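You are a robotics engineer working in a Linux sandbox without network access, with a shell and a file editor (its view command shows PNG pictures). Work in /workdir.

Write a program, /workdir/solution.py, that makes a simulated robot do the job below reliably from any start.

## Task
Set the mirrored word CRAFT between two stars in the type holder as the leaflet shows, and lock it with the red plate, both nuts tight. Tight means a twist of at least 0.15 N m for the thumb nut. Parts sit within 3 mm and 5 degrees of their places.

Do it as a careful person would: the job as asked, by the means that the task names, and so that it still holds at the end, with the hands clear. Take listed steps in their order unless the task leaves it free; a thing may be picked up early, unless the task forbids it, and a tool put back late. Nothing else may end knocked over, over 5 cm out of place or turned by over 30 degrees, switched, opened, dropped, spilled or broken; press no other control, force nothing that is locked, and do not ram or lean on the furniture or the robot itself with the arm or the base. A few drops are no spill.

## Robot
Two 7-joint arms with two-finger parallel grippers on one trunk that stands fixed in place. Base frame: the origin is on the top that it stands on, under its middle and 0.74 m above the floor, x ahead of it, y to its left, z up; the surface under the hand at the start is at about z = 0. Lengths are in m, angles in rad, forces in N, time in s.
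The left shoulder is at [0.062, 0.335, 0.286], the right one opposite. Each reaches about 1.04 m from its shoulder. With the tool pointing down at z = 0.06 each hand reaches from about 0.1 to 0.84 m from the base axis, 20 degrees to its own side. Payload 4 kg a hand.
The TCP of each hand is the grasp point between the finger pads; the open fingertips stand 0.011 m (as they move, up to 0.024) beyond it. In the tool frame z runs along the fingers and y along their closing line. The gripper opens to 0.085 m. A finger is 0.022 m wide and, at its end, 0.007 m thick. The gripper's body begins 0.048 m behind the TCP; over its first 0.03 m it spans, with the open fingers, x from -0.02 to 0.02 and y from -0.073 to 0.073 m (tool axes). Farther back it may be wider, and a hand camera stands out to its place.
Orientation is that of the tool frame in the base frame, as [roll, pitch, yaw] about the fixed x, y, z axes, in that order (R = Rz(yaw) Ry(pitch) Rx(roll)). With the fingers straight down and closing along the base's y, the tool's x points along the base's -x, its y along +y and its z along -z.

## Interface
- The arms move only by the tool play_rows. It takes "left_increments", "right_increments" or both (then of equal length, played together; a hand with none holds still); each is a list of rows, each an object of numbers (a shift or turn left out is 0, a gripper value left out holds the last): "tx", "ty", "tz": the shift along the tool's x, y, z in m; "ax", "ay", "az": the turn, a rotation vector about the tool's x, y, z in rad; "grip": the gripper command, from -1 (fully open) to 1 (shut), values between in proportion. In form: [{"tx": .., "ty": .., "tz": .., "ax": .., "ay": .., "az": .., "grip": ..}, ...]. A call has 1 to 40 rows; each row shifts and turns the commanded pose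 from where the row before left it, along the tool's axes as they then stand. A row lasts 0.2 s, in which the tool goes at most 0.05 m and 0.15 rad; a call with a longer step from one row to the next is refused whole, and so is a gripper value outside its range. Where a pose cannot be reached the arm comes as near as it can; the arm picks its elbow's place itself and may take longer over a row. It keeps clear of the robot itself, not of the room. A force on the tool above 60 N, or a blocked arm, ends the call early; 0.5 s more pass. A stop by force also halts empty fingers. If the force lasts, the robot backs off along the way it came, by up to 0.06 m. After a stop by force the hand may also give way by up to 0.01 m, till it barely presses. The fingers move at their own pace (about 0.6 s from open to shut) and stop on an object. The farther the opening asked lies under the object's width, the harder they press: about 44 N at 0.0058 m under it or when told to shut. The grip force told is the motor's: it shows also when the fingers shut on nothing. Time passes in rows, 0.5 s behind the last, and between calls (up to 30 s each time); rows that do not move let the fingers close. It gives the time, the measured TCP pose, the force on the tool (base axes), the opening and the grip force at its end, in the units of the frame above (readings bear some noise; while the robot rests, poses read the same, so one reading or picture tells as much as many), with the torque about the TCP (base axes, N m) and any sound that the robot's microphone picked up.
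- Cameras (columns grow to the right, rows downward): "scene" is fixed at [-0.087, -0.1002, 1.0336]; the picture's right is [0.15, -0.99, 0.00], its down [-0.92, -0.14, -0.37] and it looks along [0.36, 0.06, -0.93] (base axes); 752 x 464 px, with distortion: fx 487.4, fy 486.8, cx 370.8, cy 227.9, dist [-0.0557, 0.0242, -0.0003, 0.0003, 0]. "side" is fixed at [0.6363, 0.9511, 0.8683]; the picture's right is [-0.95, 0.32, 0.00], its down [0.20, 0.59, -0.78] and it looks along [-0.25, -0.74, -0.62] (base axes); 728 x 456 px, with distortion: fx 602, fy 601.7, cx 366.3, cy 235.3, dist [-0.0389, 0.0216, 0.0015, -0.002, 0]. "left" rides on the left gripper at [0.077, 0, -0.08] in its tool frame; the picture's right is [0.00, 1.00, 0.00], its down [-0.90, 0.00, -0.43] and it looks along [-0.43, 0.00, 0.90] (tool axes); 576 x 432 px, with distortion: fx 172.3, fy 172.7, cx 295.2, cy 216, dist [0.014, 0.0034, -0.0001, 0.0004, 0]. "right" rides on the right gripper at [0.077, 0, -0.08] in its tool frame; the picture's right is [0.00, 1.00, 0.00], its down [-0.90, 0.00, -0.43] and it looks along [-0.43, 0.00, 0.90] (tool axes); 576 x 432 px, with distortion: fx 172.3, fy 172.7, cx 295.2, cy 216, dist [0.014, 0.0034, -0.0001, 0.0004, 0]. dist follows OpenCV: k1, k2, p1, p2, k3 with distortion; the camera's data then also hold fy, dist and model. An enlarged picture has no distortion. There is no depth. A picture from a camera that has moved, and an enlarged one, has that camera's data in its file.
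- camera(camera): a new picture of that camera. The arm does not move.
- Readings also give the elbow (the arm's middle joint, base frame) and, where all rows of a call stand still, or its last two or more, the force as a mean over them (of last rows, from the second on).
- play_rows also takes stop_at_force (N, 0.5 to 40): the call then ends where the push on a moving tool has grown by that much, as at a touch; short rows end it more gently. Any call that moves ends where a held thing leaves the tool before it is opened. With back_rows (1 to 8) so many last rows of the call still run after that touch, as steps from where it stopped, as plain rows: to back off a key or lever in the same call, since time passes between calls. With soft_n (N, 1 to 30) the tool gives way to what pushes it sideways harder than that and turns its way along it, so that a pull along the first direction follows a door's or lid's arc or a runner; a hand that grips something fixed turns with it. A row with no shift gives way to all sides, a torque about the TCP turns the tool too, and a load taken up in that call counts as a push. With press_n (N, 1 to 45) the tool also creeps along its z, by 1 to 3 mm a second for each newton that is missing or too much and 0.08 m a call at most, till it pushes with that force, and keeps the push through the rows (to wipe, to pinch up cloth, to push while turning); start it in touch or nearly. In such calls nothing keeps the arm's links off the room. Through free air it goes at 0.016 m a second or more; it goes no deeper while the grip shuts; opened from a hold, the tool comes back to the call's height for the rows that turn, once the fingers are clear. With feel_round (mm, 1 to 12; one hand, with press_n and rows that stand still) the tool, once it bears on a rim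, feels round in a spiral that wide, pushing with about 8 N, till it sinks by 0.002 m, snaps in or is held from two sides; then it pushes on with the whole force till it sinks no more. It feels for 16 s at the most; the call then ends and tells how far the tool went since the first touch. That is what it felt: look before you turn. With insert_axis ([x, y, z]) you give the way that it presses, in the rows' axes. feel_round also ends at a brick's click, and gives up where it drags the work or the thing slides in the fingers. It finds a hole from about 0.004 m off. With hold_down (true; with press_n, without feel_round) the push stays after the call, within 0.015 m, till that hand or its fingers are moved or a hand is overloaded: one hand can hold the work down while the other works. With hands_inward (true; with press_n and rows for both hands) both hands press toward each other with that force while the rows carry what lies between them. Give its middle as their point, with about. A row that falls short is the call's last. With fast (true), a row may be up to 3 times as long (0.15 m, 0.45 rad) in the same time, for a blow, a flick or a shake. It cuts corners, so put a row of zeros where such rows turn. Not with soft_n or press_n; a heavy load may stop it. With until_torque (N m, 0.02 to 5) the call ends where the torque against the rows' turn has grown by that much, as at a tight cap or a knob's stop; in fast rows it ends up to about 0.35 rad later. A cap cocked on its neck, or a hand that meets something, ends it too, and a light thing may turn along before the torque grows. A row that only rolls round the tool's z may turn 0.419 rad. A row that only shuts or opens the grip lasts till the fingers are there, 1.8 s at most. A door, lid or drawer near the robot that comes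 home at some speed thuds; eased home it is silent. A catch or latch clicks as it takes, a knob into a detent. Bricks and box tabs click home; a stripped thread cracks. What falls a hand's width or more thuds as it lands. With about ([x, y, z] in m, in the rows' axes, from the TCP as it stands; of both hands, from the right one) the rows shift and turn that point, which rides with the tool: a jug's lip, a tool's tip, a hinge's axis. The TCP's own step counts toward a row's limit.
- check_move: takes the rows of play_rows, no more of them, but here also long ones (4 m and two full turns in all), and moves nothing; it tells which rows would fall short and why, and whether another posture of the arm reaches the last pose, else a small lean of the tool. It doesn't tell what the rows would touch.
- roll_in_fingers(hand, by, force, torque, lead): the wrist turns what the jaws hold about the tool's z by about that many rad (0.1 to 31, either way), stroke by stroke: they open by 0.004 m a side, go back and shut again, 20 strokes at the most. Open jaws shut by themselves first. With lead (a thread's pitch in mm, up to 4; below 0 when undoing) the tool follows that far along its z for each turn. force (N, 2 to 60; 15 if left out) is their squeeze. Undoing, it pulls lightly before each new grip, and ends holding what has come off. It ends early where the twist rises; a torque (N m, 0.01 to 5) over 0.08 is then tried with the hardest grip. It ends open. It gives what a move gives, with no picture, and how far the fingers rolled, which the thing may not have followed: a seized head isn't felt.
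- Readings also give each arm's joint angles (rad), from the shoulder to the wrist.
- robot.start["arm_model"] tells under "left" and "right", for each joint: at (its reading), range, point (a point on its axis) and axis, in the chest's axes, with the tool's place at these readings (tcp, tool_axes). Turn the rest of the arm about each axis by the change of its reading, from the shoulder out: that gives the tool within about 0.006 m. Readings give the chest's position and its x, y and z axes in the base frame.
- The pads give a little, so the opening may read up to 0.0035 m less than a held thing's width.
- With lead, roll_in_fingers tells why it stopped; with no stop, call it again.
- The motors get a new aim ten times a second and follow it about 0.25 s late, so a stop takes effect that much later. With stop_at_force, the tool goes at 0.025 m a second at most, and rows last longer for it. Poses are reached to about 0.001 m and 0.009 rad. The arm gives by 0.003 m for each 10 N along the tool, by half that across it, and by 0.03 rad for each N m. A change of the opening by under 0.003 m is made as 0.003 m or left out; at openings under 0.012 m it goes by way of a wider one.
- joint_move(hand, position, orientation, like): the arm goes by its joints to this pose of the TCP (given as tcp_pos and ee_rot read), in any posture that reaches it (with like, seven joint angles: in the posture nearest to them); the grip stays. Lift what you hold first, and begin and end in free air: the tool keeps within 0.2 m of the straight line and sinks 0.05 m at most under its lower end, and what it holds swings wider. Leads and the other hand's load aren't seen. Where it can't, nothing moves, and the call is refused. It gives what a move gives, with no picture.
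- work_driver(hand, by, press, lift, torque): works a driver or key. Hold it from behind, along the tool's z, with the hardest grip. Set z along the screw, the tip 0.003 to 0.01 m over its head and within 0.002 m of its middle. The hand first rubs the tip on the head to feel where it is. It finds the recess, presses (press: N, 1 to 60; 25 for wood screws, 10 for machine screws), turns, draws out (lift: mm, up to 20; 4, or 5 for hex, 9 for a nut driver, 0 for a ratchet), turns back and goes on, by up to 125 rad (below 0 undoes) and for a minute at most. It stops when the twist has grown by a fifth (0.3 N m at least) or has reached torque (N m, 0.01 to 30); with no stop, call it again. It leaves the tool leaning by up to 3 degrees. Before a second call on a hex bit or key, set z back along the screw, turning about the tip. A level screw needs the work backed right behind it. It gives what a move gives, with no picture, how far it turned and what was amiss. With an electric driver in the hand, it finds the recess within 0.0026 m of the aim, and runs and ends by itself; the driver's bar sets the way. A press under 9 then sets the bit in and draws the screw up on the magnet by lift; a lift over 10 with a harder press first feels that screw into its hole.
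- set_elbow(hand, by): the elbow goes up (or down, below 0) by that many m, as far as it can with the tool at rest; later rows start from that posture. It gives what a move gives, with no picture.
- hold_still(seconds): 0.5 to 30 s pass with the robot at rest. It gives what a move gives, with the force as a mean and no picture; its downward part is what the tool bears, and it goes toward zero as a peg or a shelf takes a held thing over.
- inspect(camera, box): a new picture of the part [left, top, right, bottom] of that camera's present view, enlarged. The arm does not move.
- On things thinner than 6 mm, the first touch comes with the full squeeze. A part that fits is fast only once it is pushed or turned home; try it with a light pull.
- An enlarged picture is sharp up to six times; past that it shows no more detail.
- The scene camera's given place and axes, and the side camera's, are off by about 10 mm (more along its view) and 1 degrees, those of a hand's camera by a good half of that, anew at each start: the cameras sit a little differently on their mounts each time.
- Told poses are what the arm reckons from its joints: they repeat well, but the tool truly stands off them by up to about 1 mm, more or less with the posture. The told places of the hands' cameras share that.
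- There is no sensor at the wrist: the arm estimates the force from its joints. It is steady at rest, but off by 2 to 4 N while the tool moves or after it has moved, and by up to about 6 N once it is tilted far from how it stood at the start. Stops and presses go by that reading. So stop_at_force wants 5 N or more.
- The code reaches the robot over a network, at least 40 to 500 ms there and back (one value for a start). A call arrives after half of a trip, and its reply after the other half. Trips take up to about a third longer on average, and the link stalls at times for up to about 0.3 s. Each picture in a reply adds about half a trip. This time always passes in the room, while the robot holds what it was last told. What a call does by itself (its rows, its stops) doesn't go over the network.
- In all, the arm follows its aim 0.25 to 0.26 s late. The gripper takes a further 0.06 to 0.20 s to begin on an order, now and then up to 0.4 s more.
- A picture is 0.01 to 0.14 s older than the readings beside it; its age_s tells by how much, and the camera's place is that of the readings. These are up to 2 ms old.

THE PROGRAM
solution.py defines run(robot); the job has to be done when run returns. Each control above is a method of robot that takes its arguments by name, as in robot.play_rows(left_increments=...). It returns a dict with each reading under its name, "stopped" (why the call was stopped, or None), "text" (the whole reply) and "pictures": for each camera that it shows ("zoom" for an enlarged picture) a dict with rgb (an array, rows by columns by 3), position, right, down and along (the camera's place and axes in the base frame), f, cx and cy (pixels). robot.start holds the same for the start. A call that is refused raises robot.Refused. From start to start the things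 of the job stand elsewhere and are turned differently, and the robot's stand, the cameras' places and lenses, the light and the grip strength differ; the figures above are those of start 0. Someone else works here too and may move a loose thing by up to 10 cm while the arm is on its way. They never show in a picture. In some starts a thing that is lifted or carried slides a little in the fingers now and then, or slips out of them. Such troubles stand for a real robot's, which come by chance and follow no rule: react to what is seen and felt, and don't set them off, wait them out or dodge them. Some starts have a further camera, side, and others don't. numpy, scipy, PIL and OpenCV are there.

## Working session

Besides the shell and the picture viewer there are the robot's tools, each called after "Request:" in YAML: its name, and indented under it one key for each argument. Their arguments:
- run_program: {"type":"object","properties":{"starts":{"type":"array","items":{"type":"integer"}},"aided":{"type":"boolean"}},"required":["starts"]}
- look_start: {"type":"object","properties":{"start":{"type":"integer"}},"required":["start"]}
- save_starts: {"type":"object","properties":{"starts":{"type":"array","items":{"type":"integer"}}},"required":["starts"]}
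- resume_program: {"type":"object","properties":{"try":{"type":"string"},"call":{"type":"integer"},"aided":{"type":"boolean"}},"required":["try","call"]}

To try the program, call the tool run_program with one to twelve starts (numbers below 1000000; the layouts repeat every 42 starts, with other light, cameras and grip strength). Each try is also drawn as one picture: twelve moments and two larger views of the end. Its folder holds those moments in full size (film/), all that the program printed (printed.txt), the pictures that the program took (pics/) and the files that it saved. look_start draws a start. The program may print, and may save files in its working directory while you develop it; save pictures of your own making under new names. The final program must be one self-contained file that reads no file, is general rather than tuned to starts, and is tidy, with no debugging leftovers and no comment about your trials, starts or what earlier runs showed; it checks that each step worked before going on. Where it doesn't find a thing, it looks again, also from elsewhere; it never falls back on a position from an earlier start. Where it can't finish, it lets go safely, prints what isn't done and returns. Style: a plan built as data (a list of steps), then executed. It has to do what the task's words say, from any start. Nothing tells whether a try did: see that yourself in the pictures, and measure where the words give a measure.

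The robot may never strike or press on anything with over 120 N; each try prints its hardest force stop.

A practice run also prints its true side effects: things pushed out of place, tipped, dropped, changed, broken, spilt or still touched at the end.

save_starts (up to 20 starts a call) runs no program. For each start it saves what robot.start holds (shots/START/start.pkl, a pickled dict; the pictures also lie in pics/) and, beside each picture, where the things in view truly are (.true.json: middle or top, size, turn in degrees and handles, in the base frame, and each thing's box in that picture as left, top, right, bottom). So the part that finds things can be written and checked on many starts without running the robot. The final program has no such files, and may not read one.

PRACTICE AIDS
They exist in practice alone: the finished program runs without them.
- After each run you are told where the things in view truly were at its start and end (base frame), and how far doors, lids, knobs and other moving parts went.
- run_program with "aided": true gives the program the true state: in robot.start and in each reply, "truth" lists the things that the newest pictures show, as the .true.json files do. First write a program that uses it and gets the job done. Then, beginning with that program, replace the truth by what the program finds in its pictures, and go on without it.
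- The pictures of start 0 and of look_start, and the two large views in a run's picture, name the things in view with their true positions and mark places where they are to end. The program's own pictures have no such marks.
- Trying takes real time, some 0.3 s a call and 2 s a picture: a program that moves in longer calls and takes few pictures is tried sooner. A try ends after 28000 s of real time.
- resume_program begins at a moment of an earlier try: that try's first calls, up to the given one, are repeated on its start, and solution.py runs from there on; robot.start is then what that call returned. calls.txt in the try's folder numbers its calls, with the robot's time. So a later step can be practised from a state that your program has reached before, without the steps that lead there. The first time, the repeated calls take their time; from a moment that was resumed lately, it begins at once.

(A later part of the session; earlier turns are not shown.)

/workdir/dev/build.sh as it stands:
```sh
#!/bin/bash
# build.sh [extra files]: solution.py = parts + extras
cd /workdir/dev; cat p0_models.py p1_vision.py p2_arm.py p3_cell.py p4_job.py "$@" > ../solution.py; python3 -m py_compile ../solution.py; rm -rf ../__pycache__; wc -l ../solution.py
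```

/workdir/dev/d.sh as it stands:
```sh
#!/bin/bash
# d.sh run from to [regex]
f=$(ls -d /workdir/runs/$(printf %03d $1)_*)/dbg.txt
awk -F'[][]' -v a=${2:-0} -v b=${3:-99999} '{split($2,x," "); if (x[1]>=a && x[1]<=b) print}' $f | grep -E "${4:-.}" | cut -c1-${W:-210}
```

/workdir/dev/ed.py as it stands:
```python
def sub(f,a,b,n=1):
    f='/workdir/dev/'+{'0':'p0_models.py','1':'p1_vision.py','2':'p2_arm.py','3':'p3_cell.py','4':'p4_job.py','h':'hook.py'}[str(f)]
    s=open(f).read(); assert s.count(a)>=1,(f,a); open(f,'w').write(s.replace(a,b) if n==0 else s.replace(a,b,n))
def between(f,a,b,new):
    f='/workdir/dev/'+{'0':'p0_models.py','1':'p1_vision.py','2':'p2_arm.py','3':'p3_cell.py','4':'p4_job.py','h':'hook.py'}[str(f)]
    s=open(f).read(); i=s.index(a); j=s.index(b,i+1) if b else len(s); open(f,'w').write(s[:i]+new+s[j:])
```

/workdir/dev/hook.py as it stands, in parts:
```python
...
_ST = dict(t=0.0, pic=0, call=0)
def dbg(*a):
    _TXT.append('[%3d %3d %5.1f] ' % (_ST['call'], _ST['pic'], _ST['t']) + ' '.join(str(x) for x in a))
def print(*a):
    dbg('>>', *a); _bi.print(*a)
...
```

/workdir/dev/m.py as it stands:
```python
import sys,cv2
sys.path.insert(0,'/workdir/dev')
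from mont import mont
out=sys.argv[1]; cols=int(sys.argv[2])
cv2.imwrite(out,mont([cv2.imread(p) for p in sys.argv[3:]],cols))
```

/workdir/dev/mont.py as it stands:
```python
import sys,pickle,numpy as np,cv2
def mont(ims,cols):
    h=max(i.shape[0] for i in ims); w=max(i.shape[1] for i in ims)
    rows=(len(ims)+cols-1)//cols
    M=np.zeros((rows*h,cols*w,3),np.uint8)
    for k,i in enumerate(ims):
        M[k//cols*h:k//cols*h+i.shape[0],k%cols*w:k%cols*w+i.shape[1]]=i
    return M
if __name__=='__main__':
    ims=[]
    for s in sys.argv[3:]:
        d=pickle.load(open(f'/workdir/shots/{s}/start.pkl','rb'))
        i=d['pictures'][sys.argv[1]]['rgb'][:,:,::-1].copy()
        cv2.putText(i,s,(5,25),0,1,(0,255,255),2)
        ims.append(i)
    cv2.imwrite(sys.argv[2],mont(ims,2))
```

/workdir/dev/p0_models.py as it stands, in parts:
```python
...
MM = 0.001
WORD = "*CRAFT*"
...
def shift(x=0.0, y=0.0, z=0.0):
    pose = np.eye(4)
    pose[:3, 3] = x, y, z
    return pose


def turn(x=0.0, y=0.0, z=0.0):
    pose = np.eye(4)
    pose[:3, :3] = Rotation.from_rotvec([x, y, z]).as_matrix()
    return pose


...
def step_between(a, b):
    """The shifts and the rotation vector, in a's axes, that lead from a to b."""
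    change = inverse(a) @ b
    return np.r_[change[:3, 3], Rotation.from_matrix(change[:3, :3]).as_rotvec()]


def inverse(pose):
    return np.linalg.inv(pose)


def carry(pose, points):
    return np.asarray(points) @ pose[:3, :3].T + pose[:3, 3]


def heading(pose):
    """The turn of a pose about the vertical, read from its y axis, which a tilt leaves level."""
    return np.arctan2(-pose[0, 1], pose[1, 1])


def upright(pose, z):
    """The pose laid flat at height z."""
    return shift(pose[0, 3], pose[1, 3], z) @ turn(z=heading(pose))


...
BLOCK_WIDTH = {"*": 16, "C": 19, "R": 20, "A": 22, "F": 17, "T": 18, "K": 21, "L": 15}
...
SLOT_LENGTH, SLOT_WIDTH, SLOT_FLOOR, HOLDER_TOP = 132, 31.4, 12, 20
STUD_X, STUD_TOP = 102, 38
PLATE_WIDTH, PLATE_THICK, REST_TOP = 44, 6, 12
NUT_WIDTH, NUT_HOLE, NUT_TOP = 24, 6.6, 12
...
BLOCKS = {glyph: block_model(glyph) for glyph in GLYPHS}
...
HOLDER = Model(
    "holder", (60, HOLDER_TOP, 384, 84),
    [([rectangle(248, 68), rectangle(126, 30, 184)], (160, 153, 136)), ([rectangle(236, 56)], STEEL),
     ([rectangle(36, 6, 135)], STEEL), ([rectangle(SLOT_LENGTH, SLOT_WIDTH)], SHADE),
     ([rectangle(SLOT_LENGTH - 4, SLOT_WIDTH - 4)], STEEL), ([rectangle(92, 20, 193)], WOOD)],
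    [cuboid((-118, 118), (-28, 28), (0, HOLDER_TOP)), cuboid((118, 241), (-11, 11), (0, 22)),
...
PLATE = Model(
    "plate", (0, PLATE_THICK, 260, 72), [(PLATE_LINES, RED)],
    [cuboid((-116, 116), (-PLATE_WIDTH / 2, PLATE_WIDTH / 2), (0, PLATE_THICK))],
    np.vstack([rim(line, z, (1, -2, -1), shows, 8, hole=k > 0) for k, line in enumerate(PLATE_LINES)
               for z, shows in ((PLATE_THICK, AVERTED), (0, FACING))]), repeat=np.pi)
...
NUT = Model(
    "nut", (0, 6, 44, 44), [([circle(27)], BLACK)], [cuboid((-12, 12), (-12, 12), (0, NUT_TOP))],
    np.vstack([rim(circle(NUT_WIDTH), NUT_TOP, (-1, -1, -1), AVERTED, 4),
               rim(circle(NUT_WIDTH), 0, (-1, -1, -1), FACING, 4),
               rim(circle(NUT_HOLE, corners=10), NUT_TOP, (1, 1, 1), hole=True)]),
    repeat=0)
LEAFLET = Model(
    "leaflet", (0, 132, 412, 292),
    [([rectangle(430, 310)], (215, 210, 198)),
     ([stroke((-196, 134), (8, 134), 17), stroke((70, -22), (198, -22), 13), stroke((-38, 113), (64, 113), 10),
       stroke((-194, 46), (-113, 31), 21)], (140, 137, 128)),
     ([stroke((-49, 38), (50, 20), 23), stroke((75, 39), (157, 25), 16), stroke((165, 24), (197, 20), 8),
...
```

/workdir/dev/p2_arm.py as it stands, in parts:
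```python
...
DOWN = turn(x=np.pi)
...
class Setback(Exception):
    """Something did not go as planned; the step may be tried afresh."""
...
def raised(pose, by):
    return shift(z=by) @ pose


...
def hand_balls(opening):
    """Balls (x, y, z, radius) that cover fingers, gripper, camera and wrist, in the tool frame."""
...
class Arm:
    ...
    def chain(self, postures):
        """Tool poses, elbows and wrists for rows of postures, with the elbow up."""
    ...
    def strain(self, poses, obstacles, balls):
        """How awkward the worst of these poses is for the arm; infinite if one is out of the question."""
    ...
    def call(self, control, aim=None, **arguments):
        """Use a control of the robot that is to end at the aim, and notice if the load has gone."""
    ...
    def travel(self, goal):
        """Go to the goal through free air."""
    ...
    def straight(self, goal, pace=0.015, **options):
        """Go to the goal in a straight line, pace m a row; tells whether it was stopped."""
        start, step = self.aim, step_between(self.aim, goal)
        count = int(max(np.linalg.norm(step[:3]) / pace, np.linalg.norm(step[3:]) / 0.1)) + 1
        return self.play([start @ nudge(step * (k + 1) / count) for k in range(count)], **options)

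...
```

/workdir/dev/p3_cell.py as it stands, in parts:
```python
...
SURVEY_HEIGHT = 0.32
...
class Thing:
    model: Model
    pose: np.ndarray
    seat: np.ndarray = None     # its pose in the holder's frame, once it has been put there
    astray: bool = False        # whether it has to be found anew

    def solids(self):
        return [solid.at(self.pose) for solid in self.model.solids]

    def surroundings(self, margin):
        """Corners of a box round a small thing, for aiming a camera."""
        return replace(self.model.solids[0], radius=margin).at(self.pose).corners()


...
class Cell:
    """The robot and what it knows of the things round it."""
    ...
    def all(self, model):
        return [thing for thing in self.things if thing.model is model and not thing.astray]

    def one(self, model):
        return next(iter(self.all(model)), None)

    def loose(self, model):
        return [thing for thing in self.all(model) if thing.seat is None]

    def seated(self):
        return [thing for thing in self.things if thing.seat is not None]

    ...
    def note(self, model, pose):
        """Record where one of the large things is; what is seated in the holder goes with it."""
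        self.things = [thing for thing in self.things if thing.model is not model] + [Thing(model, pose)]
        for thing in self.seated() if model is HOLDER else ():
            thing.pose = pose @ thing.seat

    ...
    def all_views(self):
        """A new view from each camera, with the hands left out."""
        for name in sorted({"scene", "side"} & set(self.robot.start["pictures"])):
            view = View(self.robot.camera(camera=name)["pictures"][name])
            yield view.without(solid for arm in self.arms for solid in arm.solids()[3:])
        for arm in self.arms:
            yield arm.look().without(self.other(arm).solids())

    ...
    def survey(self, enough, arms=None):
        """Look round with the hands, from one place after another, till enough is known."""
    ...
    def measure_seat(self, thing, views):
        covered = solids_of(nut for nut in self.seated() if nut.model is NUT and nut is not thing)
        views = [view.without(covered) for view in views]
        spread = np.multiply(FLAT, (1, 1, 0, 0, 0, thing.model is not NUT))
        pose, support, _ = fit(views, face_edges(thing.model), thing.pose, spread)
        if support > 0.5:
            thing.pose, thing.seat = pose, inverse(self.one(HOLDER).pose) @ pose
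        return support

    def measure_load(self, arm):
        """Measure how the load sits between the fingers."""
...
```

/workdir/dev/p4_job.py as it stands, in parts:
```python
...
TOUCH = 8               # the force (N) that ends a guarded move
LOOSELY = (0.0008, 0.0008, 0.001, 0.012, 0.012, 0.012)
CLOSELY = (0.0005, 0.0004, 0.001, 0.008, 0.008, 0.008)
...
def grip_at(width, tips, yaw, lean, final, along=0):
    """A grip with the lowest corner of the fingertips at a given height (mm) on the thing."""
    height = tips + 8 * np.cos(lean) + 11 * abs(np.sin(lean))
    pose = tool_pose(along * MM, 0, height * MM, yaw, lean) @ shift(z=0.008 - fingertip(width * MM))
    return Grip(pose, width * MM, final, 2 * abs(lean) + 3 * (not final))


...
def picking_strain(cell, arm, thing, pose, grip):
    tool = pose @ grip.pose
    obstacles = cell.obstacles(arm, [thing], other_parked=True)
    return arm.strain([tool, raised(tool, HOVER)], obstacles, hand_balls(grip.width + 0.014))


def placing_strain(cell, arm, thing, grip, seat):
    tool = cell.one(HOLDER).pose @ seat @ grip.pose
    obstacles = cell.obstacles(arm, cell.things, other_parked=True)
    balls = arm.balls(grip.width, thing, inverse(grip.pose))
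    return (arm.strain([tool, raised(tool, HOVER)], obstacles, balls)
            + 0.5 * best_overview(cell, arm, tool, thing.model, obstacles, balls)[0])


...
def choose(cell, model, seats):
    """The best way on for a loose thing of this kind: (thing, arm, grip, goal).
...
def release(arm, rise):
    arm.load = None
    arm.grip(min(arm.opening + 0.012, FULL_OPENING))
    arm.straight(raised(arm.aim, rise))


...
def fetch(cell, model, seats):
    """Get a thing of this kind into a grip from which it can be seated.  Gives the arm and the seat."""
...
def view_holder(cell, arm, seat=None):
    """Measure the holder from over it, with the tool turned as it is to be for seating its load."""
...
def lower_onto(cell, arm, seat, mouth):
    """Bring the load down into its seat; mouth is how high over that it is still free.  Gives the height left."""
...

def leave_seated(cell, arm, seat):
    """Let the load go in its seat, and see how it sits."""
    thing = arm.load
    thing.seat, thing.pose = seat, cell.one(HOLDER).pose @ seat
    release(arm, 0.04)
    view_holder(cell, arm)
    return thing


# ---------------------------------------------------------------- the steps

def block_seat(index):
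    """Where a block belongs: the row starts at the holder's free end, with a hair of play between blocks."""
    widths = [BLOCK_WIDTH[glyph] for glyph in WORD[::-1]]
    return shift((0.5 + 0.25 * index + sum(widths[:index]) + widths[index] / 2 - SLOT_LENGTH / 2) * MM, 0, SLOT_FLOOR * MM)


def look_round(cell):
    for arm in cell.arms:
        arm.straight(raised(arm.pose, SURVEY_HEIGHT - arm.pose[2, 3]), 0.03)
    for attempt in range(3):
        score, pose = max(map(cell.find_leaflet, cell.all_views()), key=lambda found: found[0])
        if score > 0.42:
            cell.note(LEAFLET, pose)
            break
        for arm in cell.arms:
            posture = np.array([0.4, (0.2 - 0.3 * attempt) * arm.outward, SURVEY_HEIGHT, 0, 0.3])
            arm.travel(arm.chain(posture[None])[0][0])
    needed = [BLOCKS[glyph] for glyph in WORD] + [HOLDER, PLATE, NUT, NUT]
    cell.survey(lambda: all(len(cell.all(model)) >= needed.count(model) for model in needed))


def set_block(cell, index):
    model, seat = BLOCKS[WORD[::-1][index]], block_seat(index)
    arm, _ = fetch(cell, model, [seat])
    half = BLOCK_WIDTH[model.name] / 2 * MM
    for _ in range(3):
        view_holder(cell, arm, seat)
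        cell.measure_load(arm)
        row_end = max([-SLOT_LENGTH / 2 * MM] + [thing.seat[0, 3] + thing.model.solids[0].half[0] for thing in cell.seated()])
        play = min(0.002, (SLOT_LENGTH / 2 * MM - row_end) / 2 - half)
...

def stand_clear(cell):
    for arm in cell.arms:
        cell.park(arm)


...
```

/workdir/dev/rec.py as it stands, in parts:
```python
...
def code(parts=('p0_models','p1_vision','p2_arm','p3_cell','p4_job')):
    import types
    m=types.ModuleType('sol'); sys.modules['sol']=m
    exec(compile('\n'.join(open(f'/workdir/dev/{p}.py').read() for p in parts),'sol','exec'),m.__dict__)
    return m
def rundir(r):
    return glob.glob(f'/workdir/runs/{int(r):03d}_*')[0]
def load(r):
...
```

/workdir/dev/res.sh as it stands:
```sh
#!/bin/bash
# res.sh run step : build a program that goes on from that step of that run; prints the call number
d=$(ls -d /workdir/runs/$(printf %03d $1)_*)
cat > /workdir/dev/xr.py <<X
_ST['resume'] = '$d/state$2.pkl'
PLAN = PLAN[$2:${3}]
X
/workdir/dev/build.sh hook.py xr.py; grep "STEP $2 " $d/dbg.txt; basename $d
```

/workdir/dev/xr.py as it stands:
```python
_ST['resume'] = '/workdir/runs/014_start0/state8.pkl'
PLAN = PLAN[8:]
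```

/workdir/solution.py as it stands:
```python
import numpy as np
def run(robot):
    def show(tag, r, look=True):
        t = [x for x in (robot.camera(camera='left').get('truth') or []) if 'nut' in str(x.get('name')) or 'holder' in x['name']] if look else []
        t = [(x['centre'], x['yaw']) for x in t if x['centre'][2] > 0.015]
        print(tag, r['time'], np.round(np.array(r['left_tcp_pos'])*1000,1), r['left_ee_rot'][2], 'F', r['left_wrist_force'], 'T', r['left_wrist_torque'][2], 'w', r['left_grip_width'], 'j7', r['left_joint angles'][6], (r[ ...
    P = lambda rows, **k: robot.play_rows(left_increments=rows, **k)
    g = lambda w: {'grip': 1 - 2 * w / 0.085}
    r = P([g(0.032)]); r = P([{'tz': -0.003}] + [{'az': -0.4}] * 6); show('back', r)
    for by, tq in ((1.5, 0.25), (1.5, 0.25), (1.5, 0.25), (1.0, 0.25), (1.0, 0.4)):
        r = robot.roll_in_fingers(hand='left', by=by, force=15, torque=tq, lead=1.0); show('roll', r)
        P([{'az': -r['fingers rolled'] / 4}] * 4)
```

```bash
cd /workdir; python3 - <<'E'
import sys; sys.path.insert(0,'dev')
from ed import *
sub(0,'''STUD_X, STUD_TOP = 102, 38
''','''SLOT_ROOM = 130         # the length that the slot has below its mouth
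STUD_X, STUD_TOP, THREAD_TOP, PITCH = 102, 38, 32, 1.0
''')
sub(0,"PLATE_WIDTH, PLATE_THICK, REST_TOP = 44, 6, 12","PLATE_WIDTH, PLATE_THICK, REST_TOP, PLATE_TOP = 44, 6, 12, 26")
sub(3,'''    astray: bool = False        # whether it has to be found anew
''','''    astray: bool = False        # whether it has to be found anew
    in_sight: bool = False      # whether the last look at the holder showed it in its seat
''')
sub(3,'''        if support > 0.5:
            thing.pose, thing.seat = pose, inverse(self.one(HOLDER).pose) @ pose
        return support
''','''        thing.in_sight = support > 0.5
        if thing.in_sight:
            thing.pose, thing.seat = pose, inverse(self.one(HOLDER).pose) @ pose
''')
between(4,'def leave_seated','def stand_clear','''def leave_seated(cell, arm, seat):
    """Let the load go in its seat."""
    thing = arm.load
    thing.seat, thing.pose = seat, cell.one(HOLDER).pose @ seat
    release(arm, 0.04)
    return thing


def sits_well(thing, seat):
    miss = np.abs(step_between(seat, thing.seat))
    return thing.in_sight and miss[:2].max() < 0.002 and miss[5] < 0.07


def turning_range(cell, arm, tool):
    """The turns about the tool's z between which the wrist can swing to and fro at ease."""
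    obstacles, balls = cell.obstacles(arm, cell.seated() + cell.all(HOLDER)), hand_balls(0.04)
    angles = np.arange(-30, 31) * 0.2
    strains = np.array([arm.strain([tool @ turn(z=angle)], obstacles, balls) for angle in angles])
    for steps in (13, 10, 7, 5):
        options = [(strains[k:k + steps + 1].max() + 0.1 * abs(arm.posture(tool @ turn(z=angles[k + steps // 2]))[3]), k)
                   for k in range(len(angles) - steps) if strains[min(k, 30):max(k + steps, 30) + 1].max() < np.inf]
        if options:
            first = min(options)[1]
            return angles[first], angles[first + steps]
    raise Setback("there is no room to turn the nut")


def screw_down(cell, arm, nut):
    """Run the nut that lies between the fingers down its stud, stroke by stroke, and tighten it."""
    tool = upright(nut.pose, nut.pose[2, 3]) @ grip_at(NUT_WIDTH, 3.5, heading(arm.pose @ DOWN) - heading(nut.pose), 0, True).pose
    first, last = turning_range(cell, arm, tool)
    angle = turned_by = 0.0

    def swing(to, lead, **options):
        def pose(at):
            left = (THREAD_TOP - PLATE_TOP) - (turned_by + lead * (at - angle)) * PITCH / (2 * np.pi)
            return raised(tool @ turn(z=at), max(left, 0) * MM)
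        return arm.play([pose(at) for at in np.linspace(angle, to, int(abs(to - angle) / 0.14) + 2)[1:]], **options)

    while turned_by < 60:
        arm.grip((NUT_WIDTH + 8) * MM)
        swing(first, 0)
        angle = first
        arm.grip((NUT_WIDTH - 1.5) * MM)
        stopped = swing(last, 1, until_torque=0.3)
        angle = first + step_between(tool @ turn(z=first), arm.pose)[5]
        turned_by += angle - first
        if stopped:
            arm.grip((NUT_WIDTH + 8) * MM)
            swing(first, 0)
            reply = arm.call("roll_in_fingers", hand=arm.side, by=last - first - 0.2, torque=TIGHT, lead=PITCH)
            angle = first + step_between(tool @ turn(z=first), arm.pose)[5]
            turned_by += reply["fingers rolled"]
            if "torque asked" in (reply["stopped"] or ""):
                return turned_by
    raise Setback("the nut does not get tight")


# ---------------------------------------------------------------- the steps

def block_seat(index):
    """Where a block belongs: the row starts at the holder's free end."""
    widths = [BLOCK_WIDTH[glyph] for glyph in WORD[::-1]]
    play = (SLOT_ROOM - sum(widths)) / 2 if index == len(WORD) - 1 else 0
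    return shift((sum(widths[:index]) + widths[index] / 2 + play - SLOT_ROOM / 2) * MM, 0, SLOT_FLOOR * MM)


def look_round(cell):
    for arm in cell.arms:
        arm.straight(raised(arm.pose, SURVEY_HEIGHT - arm.pose[2, 3]), 0.03)
    for attempt in range(3):
        score, pose = max(map(cell.find_leaflet, cell.all_views()), key=lambda found: found[0])
        if score > 0.42:
            cell.note(LEAFLET, pose)
            break
        for arm in cell.arms:
            posture = np.array([0.4, (0.2 - 0.3 * attempt) * arm.outward, SURVEY_HEIGHT, 0, 0.3])
            arm.travel(arm.chain(posture[None])[0][0])
    needed = [BLOCKS[glyph] for glyph in WORD] + [HOLDER, PLATE, NUT, NUT]
    cell.survey(lambda: all(len(cell.all(model)) >= needed.count(model) for model in needed))


def set_block(cell, index):
    model, seat = BLOCKS[WORD[::-1][index]], block_seat(index)
    arm, _ = fetch(cell, model, [seat])
    half = BLOCK_WIDTH[model.name] / 2 * MM
    for offset in RETRIES:
        view_holder(cell, arm, seat)
        cell.measure_load(arm)
        row_end = max([-SLOT_ROOM / 2 * MM] + [thing.seat[0, 3] + thing.model.solids[0].half[0] for thing in cell.seated()])
        play = min(0.002, (SLOT_ROOM / 2 * MM - row_end) / 2 - half)
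        entry = shift(row_end + play + half - seat[0, 3], 0, 0.0005) @ seat
        left = lower_onto(cell, arm, offset @ entry, (HOLDER_TOP - SLOT_FLOOR + 2) * MM)
        if left < 0.004:
            break
        arm.straight(raised(arm.pose, 0.03))
    else:
        raise Setback(f"block {model.name} does not go into the slot")
    if index < len(WORD) - 1:
        slide = cell.one(HOLDER).pose[:3, 0] * (seat[0, 3] - entry[0, 3] - 0.0003)
        arm.straight(shift(*slide) @ raised(arm.aim, max(left, 0)), 0.001, stop_at_force=TOUCH)
    block = leave_seated(cell, arm, seat)
    view_holder(cell, arm)
    if not sits_well(block, seat):
        block.seat = None
        raise Setback(f"block {model.name} does not sit in its place")


def lay_plate(cell):
    seats = [shift(z=HOLDER_TOP * MM) @ turn(z=yaw) for yaw in (0, np.pi)]
    arm, seat = fetch(cell, PLATE, seats)
    for offset in RETRIES:
        view_holder(cell, arm, seat)
        cell.measure_load(arm)
        if lower_onto(cell, arm, offset @ seat, (STUD_TOP - HOLDER_TOP + 4) * MM) < 0.003:
            break
        arm.straight(raised(arm.pose, 0.03))
    else:
        raise Setback("the plate does not go down over the studs")
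    leave_seated(cell, arm, seat)
    view_holder(cell, arm)


def fit_nut(cell, end):
    seats = [shift(end * STUD_X * MM, 0, (THREAD_TOP + 0.5) * MM) @ turn(z=yaw) for yaw in np.arange(12) * np.pi / 6]
    arm, seat = fetch(cell, NUT, seats)
    for offset in RETRIES:
        view_holder(cell, arm, seat)
        cell.measure_load(arm)
        if lower_onto(cell, arm, offset @ seat, (STUD_TOP - THREAD_TOP + 2) * MM) < 0.002:
            break
        arm.straight(raised(arm.pose, 0.03))
    else:
        raise Setback("the nut does not go onto the stud")
    nut, arm.load = arm.load, None
    nut.seat = shift(end * STUD_X * MM, 0, PLATE_TOP * MM)
    nut.pose = shift(*nut.pose[:2, 3], cell.one(HOLDER).pose[2, 3] + PLATE_TOP * MM)
    print("turned", screw_down(cell, arm, nut))
    arm.straight(raised(arm.aim, 0.04))


''')
sub(4,'''LOOSELY =''','''TIGHT = 0.35            # the twist (N m) to which the nuts are tightened
RETRIES = [shift(x * MM, y * MM) for x, y in ((0, 0), (0, 0), (0, 0.8), (0, -0.8), (0.8, 0), (-0.8, 0))]
LOOSELY =''')
E
cat dev/summ.py | head -30
cat > dev/t5.py <<'E'
import sys, time, pickle; sys.path.insert(0,'/workdir/dev')
from rec import *
import glob, json
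m=code()
def things(s):
    T={}
    for f in glob.glob(f'/workdir/shots/{s}/**/*.true.json',recursive=True):
        d=json.load(open(f)); d=d if isinstance(d,list) else d.get('things',d)
        for t in d: T[(t['name'],tuple(t['centre']))]=t
    return list(T.values())
class R:
    def __init__(s,k): s.start=pickle.load(open(f'/workdir/shots/{k}/start.pkl','rb'))
def cell_for(s):
    c=m.Cell(R(s))
    for t in things(s):
        n=t['name']; p=m.shift(*t['centre'][:2])@m.turn(z=np.radians(t['yaw']))
        if n=='type holder': c.things.append(m.Thing(m.HOLDER,p@m.shift(-0.0605)))
        elif n=='keeper plate': c.things.append(m.Thing(m.PLATE,m.raised(p,0.012))); c.things.append(m.Thing(m.REST,p))
        elif n=='thumb nut': c.things.append(m.Thing(m.NUT,m.shift(*t['centre'][:2])))
        elif n=='leaflet': c.things.append(m.Thing(m.LEAFLET,p@m.shift(0,-0.02)))
        elif 'type block' in n: c.things.append(m.Thing(m.BLOCKS['*' if 'star' in n else n.split()[1].upper()],p))
    return c
if __name__=='__main__':
  for s in map(int,sys.argv[1:]):
    c=cell_for(s); out=[]; t0=time.time()
    jobs=[(m.BLOCKS[g],[m.block_seat(i)]) for i,g in enumerate(m.WORD[::-1])]+[(m.PLATE,[m.shift(z=.02)@m.turn(z=y) for y in (0,np.pi)])]
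    jobs+=[(m.NUT,[m.shift(e*.102,0,.0325)@m.turn(z=y) for y in np.arange(12)*np.pi/6]) for e in (-1,1)]
    for model,seats in jobs:
        if not c.loose(model) or not c.all(m.HOLDER): out.append(model.name+':unseen'); continue
        w=model.name+':'
        try:
            for _ in range(3):
                th,arm,grip,goal=m.choose(c,model,seats); c.active=arm
                st=m.picking_strain(c,arm,th,th.pose,grip); w+=arm.side[0]
                if grip.final:
                    st2=m.placing_strain(c,arm,th,grip,goal); w+='' if max(st,st2)<1 else '(%.1f,%.1f)'%(st,st2)
                    th.seat=goal; th.pose=c.one(m.HOLDER).pose@goal; break
                w+='[%d]>'%np.degrees(arm.posture(th.pose@grip.pose)[4]); th.pose=goal
        except m.Setback as e: w+='FAIL'
        out.append(w)
    print(s,' '.join(out),'%.0fs'%(time.time()-t0),flush=True)
E
ls shots/0 shots/0/pics; head -c 600 shots/0/pics/*scene.true.json; W=200 dev/d.sh 14 0 40 'leaflet' | tail -3
```

```text
import json,pickle,numpy as np,glob
def truth(s):
    out=[]
    for c in ['scene','side','left','right']:
        try: t=json.load(open(f'/workdir/shots/{s}/pics/000_{c}.true.json'))['things']
        except: continue
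        for x in t:
            if not any(x['name']==y['name'] and x['centre']==y['centre'] for y in out): out.append(x)
    return out
if __name__=='__main__':
  for s in range(46):
    d=pickle.load(open(f'shots/{s}/start.pkl','rb'))
    T=truth(s)
    print('==',s,list(d['pictures']), 'L',d['left_tcp_pos'],'R',d['right_tcp_pos'], 'scene',d['pictures']['scene']['position'],d['pictures']['scene']['f'],d['pictures']['scene']['rgb'].shape, d['pictures']['left']['f'], d['pictures']['left']['rgb'].shape)
    print('   ',' | '.join(f"{x['name'].replace(' type block','').replace('letter ','')} {x['centre'][0]:.2f},{x['centre'][1]:.2f} {x['yaw']:.0f}"+(f" z{x['centre'][2]}" if x['name']=='type holder' else '') for x in T))
shots/0:
pics
start.pkl

shots/0/pics:
000_left.json
000_left.png
000_left.true.json
000_right.json
000_right.png
000_right.true.json
000_scene.json
000_scene.png
000_scene.true.json
000_side.json
000_side.png
000_side.true.json
{"time_s": 0.0, "things": [{"name": "type holder", "centre": [0.239, -0.086, 0.019], "size": [0.358, 0.056, 0.038], "yaw": -173.0, "tilt": 0, "foot_top_z": [0.0, 0.038], "box": [380, 189, 407, 348]}, {"name": "star type block", "centre": [0.339, 0.111, 0.014], "size": [0.016, 0.03, 0.028], "yaw": 58.0, "tilt": 0, "foot_top_z": [0.0, 0.028], "box": [307, 204, 321, 220]}, {"name": "letter t type block", "centre": [0.279, 0.048, 0.014], "size": [0.018, 0.03, 0.028], "yaw": -157.0, "tilt": 0, "foot_top_z": [0.0, 0.028], "box": [329, 232, 344, 246]}, {"name": "letter f type block", "centre": [0.327[ 34  24  45.3] scan KNOWN plate(338.6 -326.6 12.0|-106.6) plate rest(338.6 -326.6 0.0|-106.6) *(337.1 109.8 0.0|58.8) C(170.8 0.0 0.0|-128.2) R(361.4 354.8 0.0|127.5) A(335.0 31.7 0.0|11.4) *(206.1 1
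[ 39  25  66.4] find_leaflet 0.69 (567.3 32.0 0.0|-88.3) 
[ 40  26  66.4] scan KNOWN plate(338.6 -326.6 12.0|-106.6) plate rest(338.6 -326.6 0.0|-106.6) *(337.1 109.8 0.0|58.8) C(170.8 0.0 0.0|-128.2) R(361.4 354.8 0.0|127.5) A(335.0 31.7 0.0|11.4) *(206.1 1
```

```bash
cd /workdir; python3 - <<'E'
import sys; sys.path.insert(0,'dev')
from ed import *
sub(4,"np.linspace(angle, to, int(abs(to - angle) / 0.14) + 2)[1:]]","np.linspace(angle, to, int(abs(to - angle) / 0.35) + 2)]")
E
(python3 dev/t5.py $(seq 0 2 41) > v/a.txt 2>&1 &  python3 dev/t5.py $(seq 1 2 41) > v/b.txt 2>&1; wait); sort -n v/a.txt v/b.txt
```

```text
0 *:r T:r F:r(0.3,1.2) A:l R:l C:l *:l plate:l nut:l nut:l 1s
1 *:r T:r(0.0,1.2) F:r A:l[-15]>r R:l C:r[31]>r *:l[-24]>r plate:r nut:r nut:l 2s
2 *:r T:r F:l A:l R:l C:l *:l plate:l nut:l nut:l[-15]>l 2s
3 *:r T:r F:r A:l[-24]>r R:FAIL C:r *:r[15]>r plate:r nut:r nut:l 2s
4 *:r T:l F:l A:r(1.1,1.0) R:l[-24]>r C:r[-15]>r *:r(0.0,1.2) plate:r nut:l nut:l 1s
5 *:l T:r F:r[24]>r A:l[15]>l R:l C:l *:l plate:l nut:l nut:r 1s
6 *:r T:r F:r A:r R:r C:r *:r(1.3,0.6) plate:l nut:r nut:r 1s
7 *:l T:l F:r A:r R:l C:l *:r plate:r nut:l nut:l[-24]>l 1s
8 *:l T:r[24]>r F:l[24]>l A:l R:l C:l *:r plate:l nut:r nut:r 1s
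9 *:r T:l F:r A:l R:l(1.2,0.0) C:l *:r plate:r nut:l nut:l[-15]>l 2s
10 *:r T:r F:r A:r R:r[-24]>r C:r *:l(1.2,0.0) plate:l nut:l nut:l 1s
11 *:l T:l(0.3,1.2) F:r A:l R:l C:r *:r plate:r(1.1,0.5) nut:l nut:l 1s
12 *:l T:r F:r A:l R:r C:l *:r plate:l nut:r nut:r 1s
13 *:r T:r F:r(1.2,0.0) A:l(0.6,1.1) R:r[-24]>r C:r *:r plate:r nut:l(0.0,1.1) nut:l(1.4,0.0) 1s
14 *:r T:l[-15]>r F:r A:l(0.2,1.2) R:r C:r[15]>r *:l plate:l nut:l(0.0,1.4) nut:l[-24]>l 2s
15 *:l T:l F:r A:l R:r C:r *:r plate:l nut:l nut:r 1s
16 *:l T:l F:r A:r R:l C:l *:l plate:l nut:l nut:FAIL 178s
17 *:r T:r F:r A:r R:r C:r[31]>r *:l plate:l nut:r nut:r 1s
18 *:r T:l F:l[-15]>r A:r R:r(1.4,0.0) C:r[-15]>r *:r[-8]>r plate:r nut:l nut:l(1.4,0.0) 1s
19 *:r T:r[15]>r F:r A:r R:l C:l *:l[31]>l plate:l nut:l nut:r 1s
20 *:r T:l(0.5,1.7) F:r A:r R:r(0.0,1.3) C:r *:r[-24]>r plate:r nut:r nut:FAIL 1s
21 *:l T:l F:r A:r R:r C:r *:r plate:r nut:r[-15]>r nut:l[-15]>l 3s
22 *:l T:l F:l A:l R:r C:r *:l plate:l nut:l nut:l 1s
23 *:r T:r F:l A:l R:l C:l[24]>l *:l plate:l nut:r nut:r 1s
24 *:r T:r F:r(0.2,1.0) A:r R:l(1.0,0.0) C:l(1.2,0.0) *:r plate:r nut:l nut:l 1s
25 *:r T:r F:r A:r R:l(1.6,0.0) C:r *:r plate:r nut:l nut:l 1s
26 *:l T:l[15]>l F:l A:l R:r C:l *:l plate:l nut:r nut:r 1s
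27 *:r T:l[-15]>l F:l A:r R:l C:l *:r[-24]>r plate:r nut:l nut:l 1s
28 *:r T:r F:r A:r R:r C:r *:l[31]>l plate:l nut:l nut:r 1s
29 *:l T:l F:r A:r R:r C:r *:r plate:r nut:l nut:l[-24]>l 2s
30 *:r T:r F:r A:r[-8]>r R:l[-24]>r C:r[-15]>r *:l[-24]>r plate:r nut:l nut:l(1.3,0.0) 2s
31 *:l(0.8,1.6) T:r F:l(0.6,1.1) A:r R:r[-24]>r C:r *:r[-24]>r plate:r nut:r nut:l 1s
32 *:l T:l[-24]>r F:r A:l R:l C:l(1.5,0.6) *:r[0]>r plate:r nut:l nut:r 1s
33 *:r T:r[15]>r F:r A:l[-24]>l R:r[-8]>r C:r[-24]>r *:r[-24]>r plate:r nut:l(0.0,1.1) nut:l 2s
34 *:r(0.0,1.3) T:l[-24]>r F:r[0]>r A:r(1.4,0.0) R:l C:l[-15]>r *:l[-24]>r plate:r nut:l(1.1,0.6) nut:l[-24]>l 2s
35 *:l T:l F:l A:l(1.4,0.0) R:l C:l *:l plate:l nut:l nut:l 1s
36 *:r T:r F:r A:l R:l C:l *:r[-24]>r plate:r nut:l nut:l[-24]>l 4s
37 *:r T:r F:r A:l R:l C:r *:r[-24]>r plate:r nut:l nut:l[-24]>l 2s
38 *:r T:r F:r A:l R:r C:r[24]>l *:r plate:r(1.3,0.0) nut:r nut:r 1s
39 *:l T:l F:r(1.2,0.7) A:r R:r C:r *:r plate:r nut:l nut:r[-15]>l 1s
40 *:l T:l F:l A:r R:r(0.1,1.2) C:r *:l plate:l nut:l nut:l(1.4,0.0) 1s
41 *:l T:l(1.3,0.7) F:r A:l R:r[-24]>r C:r *:r plate:r nut:l nut:l 1s
```

```bash
cd /workdir; grep STEP runs/015_start0/dbg.txt; ls runs/015_start0/*.pkl; dev/res.sh 15 1 | tail -1; sed -i 's/PLAN = PLAN.*/PLAN = PLAN[9:]/' dev/xr.py; dev/build.sh hook.py xr.py; tail -2 solution.py
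```

```text
[  0   0   0.0] STEP 8 at call 0
[ 29  11 416.4] STEP 9 at call 29
[ 62  19 523.4] STEP 10 at call 62
[ 93  27 611.2] STEP 11 at call 93
runs/015_start0/fits.pkl
runs/015_start0/log.pkl
runs/015_start0/state10.pkl
runs/015_start0/state11.pkl
runs/015_start0/state8.pkl
runs/015_start0/state9.pkl
015_start0
1550 ../solution.py
_ST['resume'] = '/workdir/runs/015_start0/state1.pkl'
PLAN = PLAN[9:]
```

```bash
cd /workdir; cat > dev/res.sh <<'E'
#!/bin/bash
# res.sh run step [end]: build a program that goes on from that step of that run; prints the call number
d=$(ls -d /workdir/runs/$(printf %03d $1)_*)
cat > /workdir/dev/xr.py <<X
_ST['resume'] = '$d/state$2.pkl'
PLAN = PLAN[$2:${3}]
X
/workdir/dev/build.sh hook.py xr.py
c=$(grep "STEP $2 " $d/dbg.txt | awk '{print $NF}'); own=$(tail -1 $d/dbg.txt | tr -d '[' | awk '{print $1}'); all=$(wc -l < $d/calls.txt)
echo "$(basename $d) call $((c + all - own))"
E
dev/res.sh 15 9
```

```text
1550 ../solution.py
015_start0 call 311
```

Request:
resume_program:
  try: "015_start0"
  call: 311

```text
start 0: the program ran to its end; ended at 852 s after 205 calls; force stops 0; side effects: none; picture: runs/021_start0/film.png
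truly, at the start (base frame, m): type holder middle [0.239, -0.086, 0.019], turned -173.0 degrees; star type block middle [0.339, 0.111, 0.014], turned 58.0 degrees; letter t type block middle [0.279, 0.048, 0.014], turned -157.0 degrees; letter f type block middle [0.327, 0.289, 0.014], turned 39.0 degrees; letter a type block middle [0.336, 0.032, 0.014], turned 11.0 degrees; letter r type block middle [0.364, 0.36, 0.014], turned 128.0 degrees; letter c type block middle [0.17, 0.001, 0.014], turned -129.0 degrees; star type block middle [0.206, 0.171, 0.014], turned -134.0 degrees; keeper plate middle [0.342, -0.312, 0.015], turned -107.0 degrees; thumb nut middle [0.15, -0.177, 0.006], turned -32.0 degrees; thumb nut middle [0.195, -0.255, 0.006], turned -55.0 degrees; leaflet middle [0.592, 0.034, 0.133], turned -88.0 degrees; plate rest middle [0.342, -0.312, 0.006], turned -107.0 degrees; letter l type block middle [0.34, 0.22, 0.014], turned -87.0 degrees; eraser middle [0.67, -0.55, 0.006], turned -104.0 degrees; letter k type block middle [0.27, 0.16, 0.014], turned -93.0 degrees
truly, at the end (base frame, m): type holder middle [0.24, -0.086, 0.019], turned -172.0 degrees; star type block middle [0.244, -0.086, 0.026], turned -172.0 degrees; letter t type block middle [0.34, -0.073, 0.026], turned -173.0 degrees; letter f type block middle [0.322, -0.076, 0.026], turned -173.0 degrees; letter a type block middle [0.303, -0.078, 0.026], turned -173.0 degrees; letter r type block middle [0.282, -0.081, 0.026], turned -173.0 degrees; letter c type block middle [0.262, -0.084, 0.026], turned -173.0 degrees; star type block middle [0.357, -0.071, 0.026], turned -173.0 degrees; keeper plate middle [0.301, -0.078, 0.023], turned 8.0 degrees; thumb nut middle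 [0.401, -0.065, 0.032], turned 168.0 degrees; thumb nut middle [0.199, -0.092, 0.032], turned 118.0 degrees; plate rest middle [0.342, -0.312, 0.006], turned -107.0 degrees; eraser middle [0.67, -0.55, 0.006], turned -104.0 degrees; letter l type block middle [0.34, 0.22, 0.014], turned -87.0 degrees
turned 39.13989939958918
Done: tighten the nut at the free end
turned 58.582025628882576
Done: tighten the nut at the handle
Done: take the hands away
real time 459, sim 852, calls 205, pictures 10
```

```bash
cd /workdir; W=200 dev/d.sh 21 0 205 'STOP|SOUND|lower|>>|ROLL' | cut -c1-150; cat > dev/lg.py <<'E'
# lg.py run from to side : readings of the moves
import sys; sys.path.insert(0,'/workdir/dev')
from rec import *
st,log=pickle.load(open(rundir(sys.argv[1])+'/log.pkl','rb')); s=sys.argv[4]
k=0
for n,kw,r in log:
    if not isinstance(r,dict): continue
    k+=1
    if int(sys.argv[2])<=k<=int(sys.argv[3]) and s+'_tcp_pos' in r and (len(sys.argv)<6 or sys.argv[5] in str(kw)+n):
        print(k,n[:4],len(kw.get(s+'_increments',[])),r['time'],np.array(r[s+'_tcp_pos'])*1000,r[s+'_ee_rot'][2],'F',r[s+'_wrist_force'],'T',r[s+'_wrist_torque'][2],'w',r[s+'_grip_width'],r[s+'_finger_force'],'el',np.round(r[s+'_elbow'],2),(r['stopped'] or '')[:50],r.get('fingers rolled',''))
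E
python3 dev/lg.py 21 110 200 left torque
```

```text
[ 20   5 441.7] lower_onto left 0.01 load in holder [-0.15 0.29 0.01|1.1 -0.7 -4.9] F [0.0, -1.3, -2.6] (7.9s)
[ 60   5 525.4] STOP stopped in row 6 (left hand): the torque grew by the amount asked; the commanded pose is now the measured one
[ 63   5 537.2] ROLL {'hand': 'left', 'by': np.float64(2.4), 'torque': 0.35, 'lead': 1.0} time: 537.2 | left_tcp_pos: [0.4001, -0.0649, 0.0562] | left
[ 75   5 559.9] STOP stopped in row 3 (left hand): the torque grew by the amount asked; the commanded pose is now the measured one
[ 78   5 571.2] ROLL {'hand': 'left', 'by': np.float64(2.4), 'torque': 0.35, 'lead': 1.0} time: 571.2 | left_tcp_pos: [0.4007, -0.0652, 0.0547] | left
[ 86   5 586.1] STOP stopped in row 4 (left hand): the torque grew by the amount asked; the commanded pose is now the measured one
[ 89   5 603.5] STOP the twist at the wrist rose to the torque asked for
[ 89   5 603.5] ROLL {'hand': 'left', 'by': np.float64(2.4), 'torque': 0.35, 'lead': 1.0} time: 603.5 | left_tcp_pos: [0.4006, -0.0649, 0.0543] | left
[ 89   5 603.5] >> turned 39.13989939958918
[ 90   5 604.8] >> Done: tighten the nut at the free end
[108  10 629.1] lower_onto left 0.35 load in holder [0.56 -0.16 0.35|0.0 0.3 -0.2] F [-2.3, -0.3, -1.0] (5.0s)
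[148  10 713.4] STOP stopped in row 5 (left hand): the torque grew by the amount asked; the commanded pose is now the measured one
[151  10 725.7] ROLL {'hand': 'left', 'by': np.float64(2.4), 'torque': 0.35, 'lead': 1.0} time: 725.7 | left_tcp_pos: [0.1982, -0.0914, 0.056] | left_
[199  10 827.7] STOP stopped in row 9 (left hand): the torque grew by the amount asked; the commanded pose is now the measured one
[202  10 844.8] STOP the twist at the wrist rose to the torque asked for
[202  10 844.8] ROLL {'hand': 'left', 'by': np.float64(2.4), 'torque': 0.35, 'lead': 1.0} time: 844.8 | left_tcp_pos: [0.1981, -0.0914, 0.0537] | left
[202  10 844.8] >> turned 58.582025628882576
[203  10 846.1] >> Done: tighten the nut at the handle
[205  10 851.8] >> Done: take the hands away
112 play 9 637.6 [198.  -91.4  58.7] -2.613 F [-1.2, -1.1, -1.0] T 0.1 w 0.0237 19.0 el [0.21 0.11 0.61]  
116 play 9 646.3 [198.3 -91.7  58.8] -2.614 F [-0.6, -0.1, 0.9] T -0.03 w 0.0237 20.7 el [0.23 0.11 0.61]  
120 play 9 654.7 [198.4 -91.5  58.2] -2.62 F [0.2, -0.7, 2.4] T -0.04 w 0.0237 20.9 el [0.21 0.11 0.61]  
124 play 9 663.4 [198.7 -91.2  57.6] -2.611 F [-1.4, -1.1, -1.6] T 0.01 w 0.0237 19.5 el [0.23 0.11 0.6 ]  
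128 play 9 672.1 [198.8 -91.3  57.5] -2.615 F [1.1, -1.3, 2.9] T 0.18 w 0.0237 19.3 el [0.23 0.11 0.6 ]  
132 play 9 680.3 [198.3 -91.4  56.7] -2.62 F [0.7, -1.3, 2.0] T 0.18 w 0.0237 19.9 el [0.21 0.11 0.61]  
136 play 9 689.4 [198.5 -91.4  56.6] -2.618 F [0.7, -3.7, 2.3] T 0.03 w 0.0237 19.7 el [0.2  0.11 0.61]  
140 play 9 697.5 [198.9 -91.2  56.1] -2.618 F [2.3, -1.6, -0.2] T 0.01 w 0.0237 20.8 el [0.2  0.1  0.61]  
144 play 9 705.5 [198.6 -91.4  55.5] -2.618 F [1.3, -1.3, 0.0] T 0.15 w 0.0237 19.8 el [0.2  0.1  0.61]  
148 play 9 713.4 [198.  -91.3  55.3] -1.173 F [-0.8, -0.8, 0.1] T 0.05 w 0.0237 20.3 el [0.12 0.08 0.62] stopped in row 5 (left hand): the torque grew by t 
151 roll 0 725.7 [198.2 -91.4  56. ] -2.414 F [0.8, -1.4, -1.6] T 0.03 w 0.036 0.1 el [0.21 0.11 0.61]  2.409
155 play 9 734.5 [198.3 -91.7  54.3] -2.613 F [-0.5, -1.1, 0.0] T -0.03 w 0.0244 20.9 el [0.19 0.1  0.61]  
159 play 9 742.4 [198.1 -91.6  54.2] -2.618 F [-2.1, -2.0, -1.0] T 0.03 w 0.0239 20.8 el [0.2  0.1  0.61]  
163 play 9 750.5 [198.1 -91.4  53.8] -2.615 F [-1.2, -1.0, -0.3] T 0.12 w 0.0237 20.7 el [0.19 0.1  0.61]  
167 play 9 758.6 [198.1 -91.5  53.5] -2.613 F [-0.6, -2.4, -1.1] T 0.04 w 0.0237 20.8 el [0.2  0.1  0.61]  
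171 play 9 767.4 [198.3 -91.3  53.9] -2.618 F [-0.6, -1.7, -1.3] T 0.07 w 0.0248 19.4 el [0.19 0.1  0.61]  
175 play 9 775.6 [198.9 -91.1  53.8] -2.614 F [-0.4, -1.4, -0.9] T 0.2 w 0.0248 18.4 el [0.19 0.1  0.61]  
179 play 9 784.5 [198.  -91.5  53.5] -2.611 F [-1.0, -2.0, -0.8] T 0.18 w 0.0248 19.0 el [0.2  0.1  0.61]  
183 play 9 792.6 [198.5 -91.5  53.8] -2.614 F [0.0, -2.4, -0.3] T 0.01 w 0.0248 19.4 el [0.19 0.1  0.61]  
187 play 9 801.2 [197.9 -91.8  53.7] -2.616 F [-1.7, 0.6, -0.8] T 0.03 w 0.0248 19.1 el [0.19 0.1  0.61]  
191 play 9 809.9 [198.9 -91.1  53.8] -2.618 F [-1.0, -0.3, -0.4] T 0.11 w 0.0248 20.9 el [0.19 0.1  0.61]  
195 play 9 818.5 [198.6 -91.7  54.4] -2.614 F [0.1, -0.6, 2.3] T -0.05 w 0.0248 19.6 el [0.19 0.1  0.61]  
199 play 9 827.7 [197.9 -91.9  53.8] -2.569 F [-1.2, -0.7, 0.8] T -0.03 w 0.0248 20.2 el [0.19 0.1  0.61] stopped in row 9 (left hand): the torque grew by t 
```

```bash
cd /workdir; cat > dev/t6.py <<'E'
import sys; sys.path.insert(0,'/workdir/dev')
from t5 import *
for s in (3,20,16,13,33):
    c=cell_for(s); print(s,' '.join(t.model.name+P(m,t.pose) for t in c.things))
    H=c.one(m.HOLDER).pose; print('  studs',m.carry(H,[(-.102,0,0),(.102,0,0)])[:,:2]*1000)
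E
python3 dev/t6.py; python3 dev/m.py v/a.png 2 shots/3/pics/000_scene.png shots/20/pics/000_scene.png shots/16/pics/000_scene.png shots/33/pics/000_scene.png
```

```text
3 holder(270.0 99.5 0.0|-90.0) *(169.0 368.0 0.0|-159.0) T(430.0 123.0 0.0|-178.0) F(417.0 225.0 0.0|-160.0) A(139.0 35.0 0.0|-19.0) R(65.0 72.0 0.0|-74.0) C(223.0 268.0 0.0|-85.0) *(354.0 80.0 0.0|178.0) plate(379.0 -84.0 12.0|-107.0) plate rest(379.0 -84.0 0.0|-107.0) nut(186.0 -4.0 0.0|-0.0) nut(286.0 -216.0 0.0|-0.0) leaflet(569.2 130.1 0.0|-99.0) L(340.0 370.0 0.0|-87.0) K(270.0 310.0 0.0|-93.0)
  studs [[270.  201.5]
 [270.   -2.5]]
20 holder(287.9 146.5 0.0|-89.0) *(139.0 7.0 0.0|123.0) T(395.0 470.0 0.0|88.0) F(128.0 126.0 0.0|-78.0) A(437.0 271.0 0.0|121.0) R(421.0 177.0 0.0|58.0) C(439.0 124.0 0.0|-65.0) *(364.0 258.0 0.0|34.0) plate(409.0 -96.0 12.0|-75.0) plate rest(409.0 -96.0 0.0|-75.0) nut(76.0 27.0 0.0|-0.0) nut(222.0 -32.0 0.0|-0.0) leaflet(593.4 235.2 0.0|-79.0) L(340.0 370.0 0.0|-87.0) K(270.0 310.0 0.0|-93.0)
  studs [[286.16 248.48]
 [289.72  44.51]]
16 holder(636.8 26.7 0.0|6.0) *(539.0 -44.0 0.0|75.0) T(321.0 35.0 0.0|-75.0) F(369.0 175.0 0.0|-166.0) A(419.0 107.0 0.0|34.0) R(444.0 -15.0 0.0|-173.0) C(316.0 -146.0 0.0|-153.0) *(545.0 -127.0 0.0|86.0) plate(740.0 142.0 12.0|4.0) plate rest(740.0 142.0 0.0|4.0) nut(608.0 -85.0 0.0|-0.0) nut(925.0 -5.0 0.0|-0.0) leaflet(602.4 322.0 0.0|4.0) K(390.0 20.0 0.0|-3.0) L(330.0 90.0 0.0|3.0)
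  studs [[535.39  16.01]
 [738.27  37.34]]
13 holder(252.6 32.7 0.0|-15.0) *(357.0 216.0 0.0|143.0) T(352.0 151.0 0.0|-81.0) F(234.0 350.0 0.0|71.0) A(374.0 454.0 0.0|-148.0) R(132.0 240.0 0.0|-40.0) C(205.0 216.0 0.0|-18.0) *(103.0 170.0 0.0|52.0) plate(416.0 -232.0 12.0|-101.0) plate rest(416.0 -232.0 0.0|-101.0) nut(271.0 -163.0 0.0|-0.0) nut(124.0 -221.0 0.0|-0.0) leaflet(600.0 110.0 0.0|-93.0) L(340.0 270.0 0.0|-87.0) K(270.0 210.0 0.0|-93.0)
  studs [[154.04  59.06]
 [351.09   6.26]]
33 holder(230.0 5.5 0.0|-90.0) *(-36.0 182.0 0.0|-24.0) T(177.0 359.0 0.0|29.0) F(380.0 80.0 0.0|175.0) A(117.0 -70.0 0.0|39.0) R(120.0 222.0 0.0|-69.0) C(104.0 54.0 0.0|154.0) *(269.0 221.0 0.0|-19.0) plate(358.0 -146.0 12.0|-93.0) plate rest(358.0 -146.0 0.0|-93.0) nut(133.0 -165.0 0.0|-0.0) nut(237.0 -307.0 0.0|-0.0) leaflet(532.2 -27.8 0.0|-82.0) L(290.0 270.0 0.0|-87.0) K(220.0 210.0 0.0|-93.0)
  studs [[230.  107.5]
 [230.  -96.5]]
```

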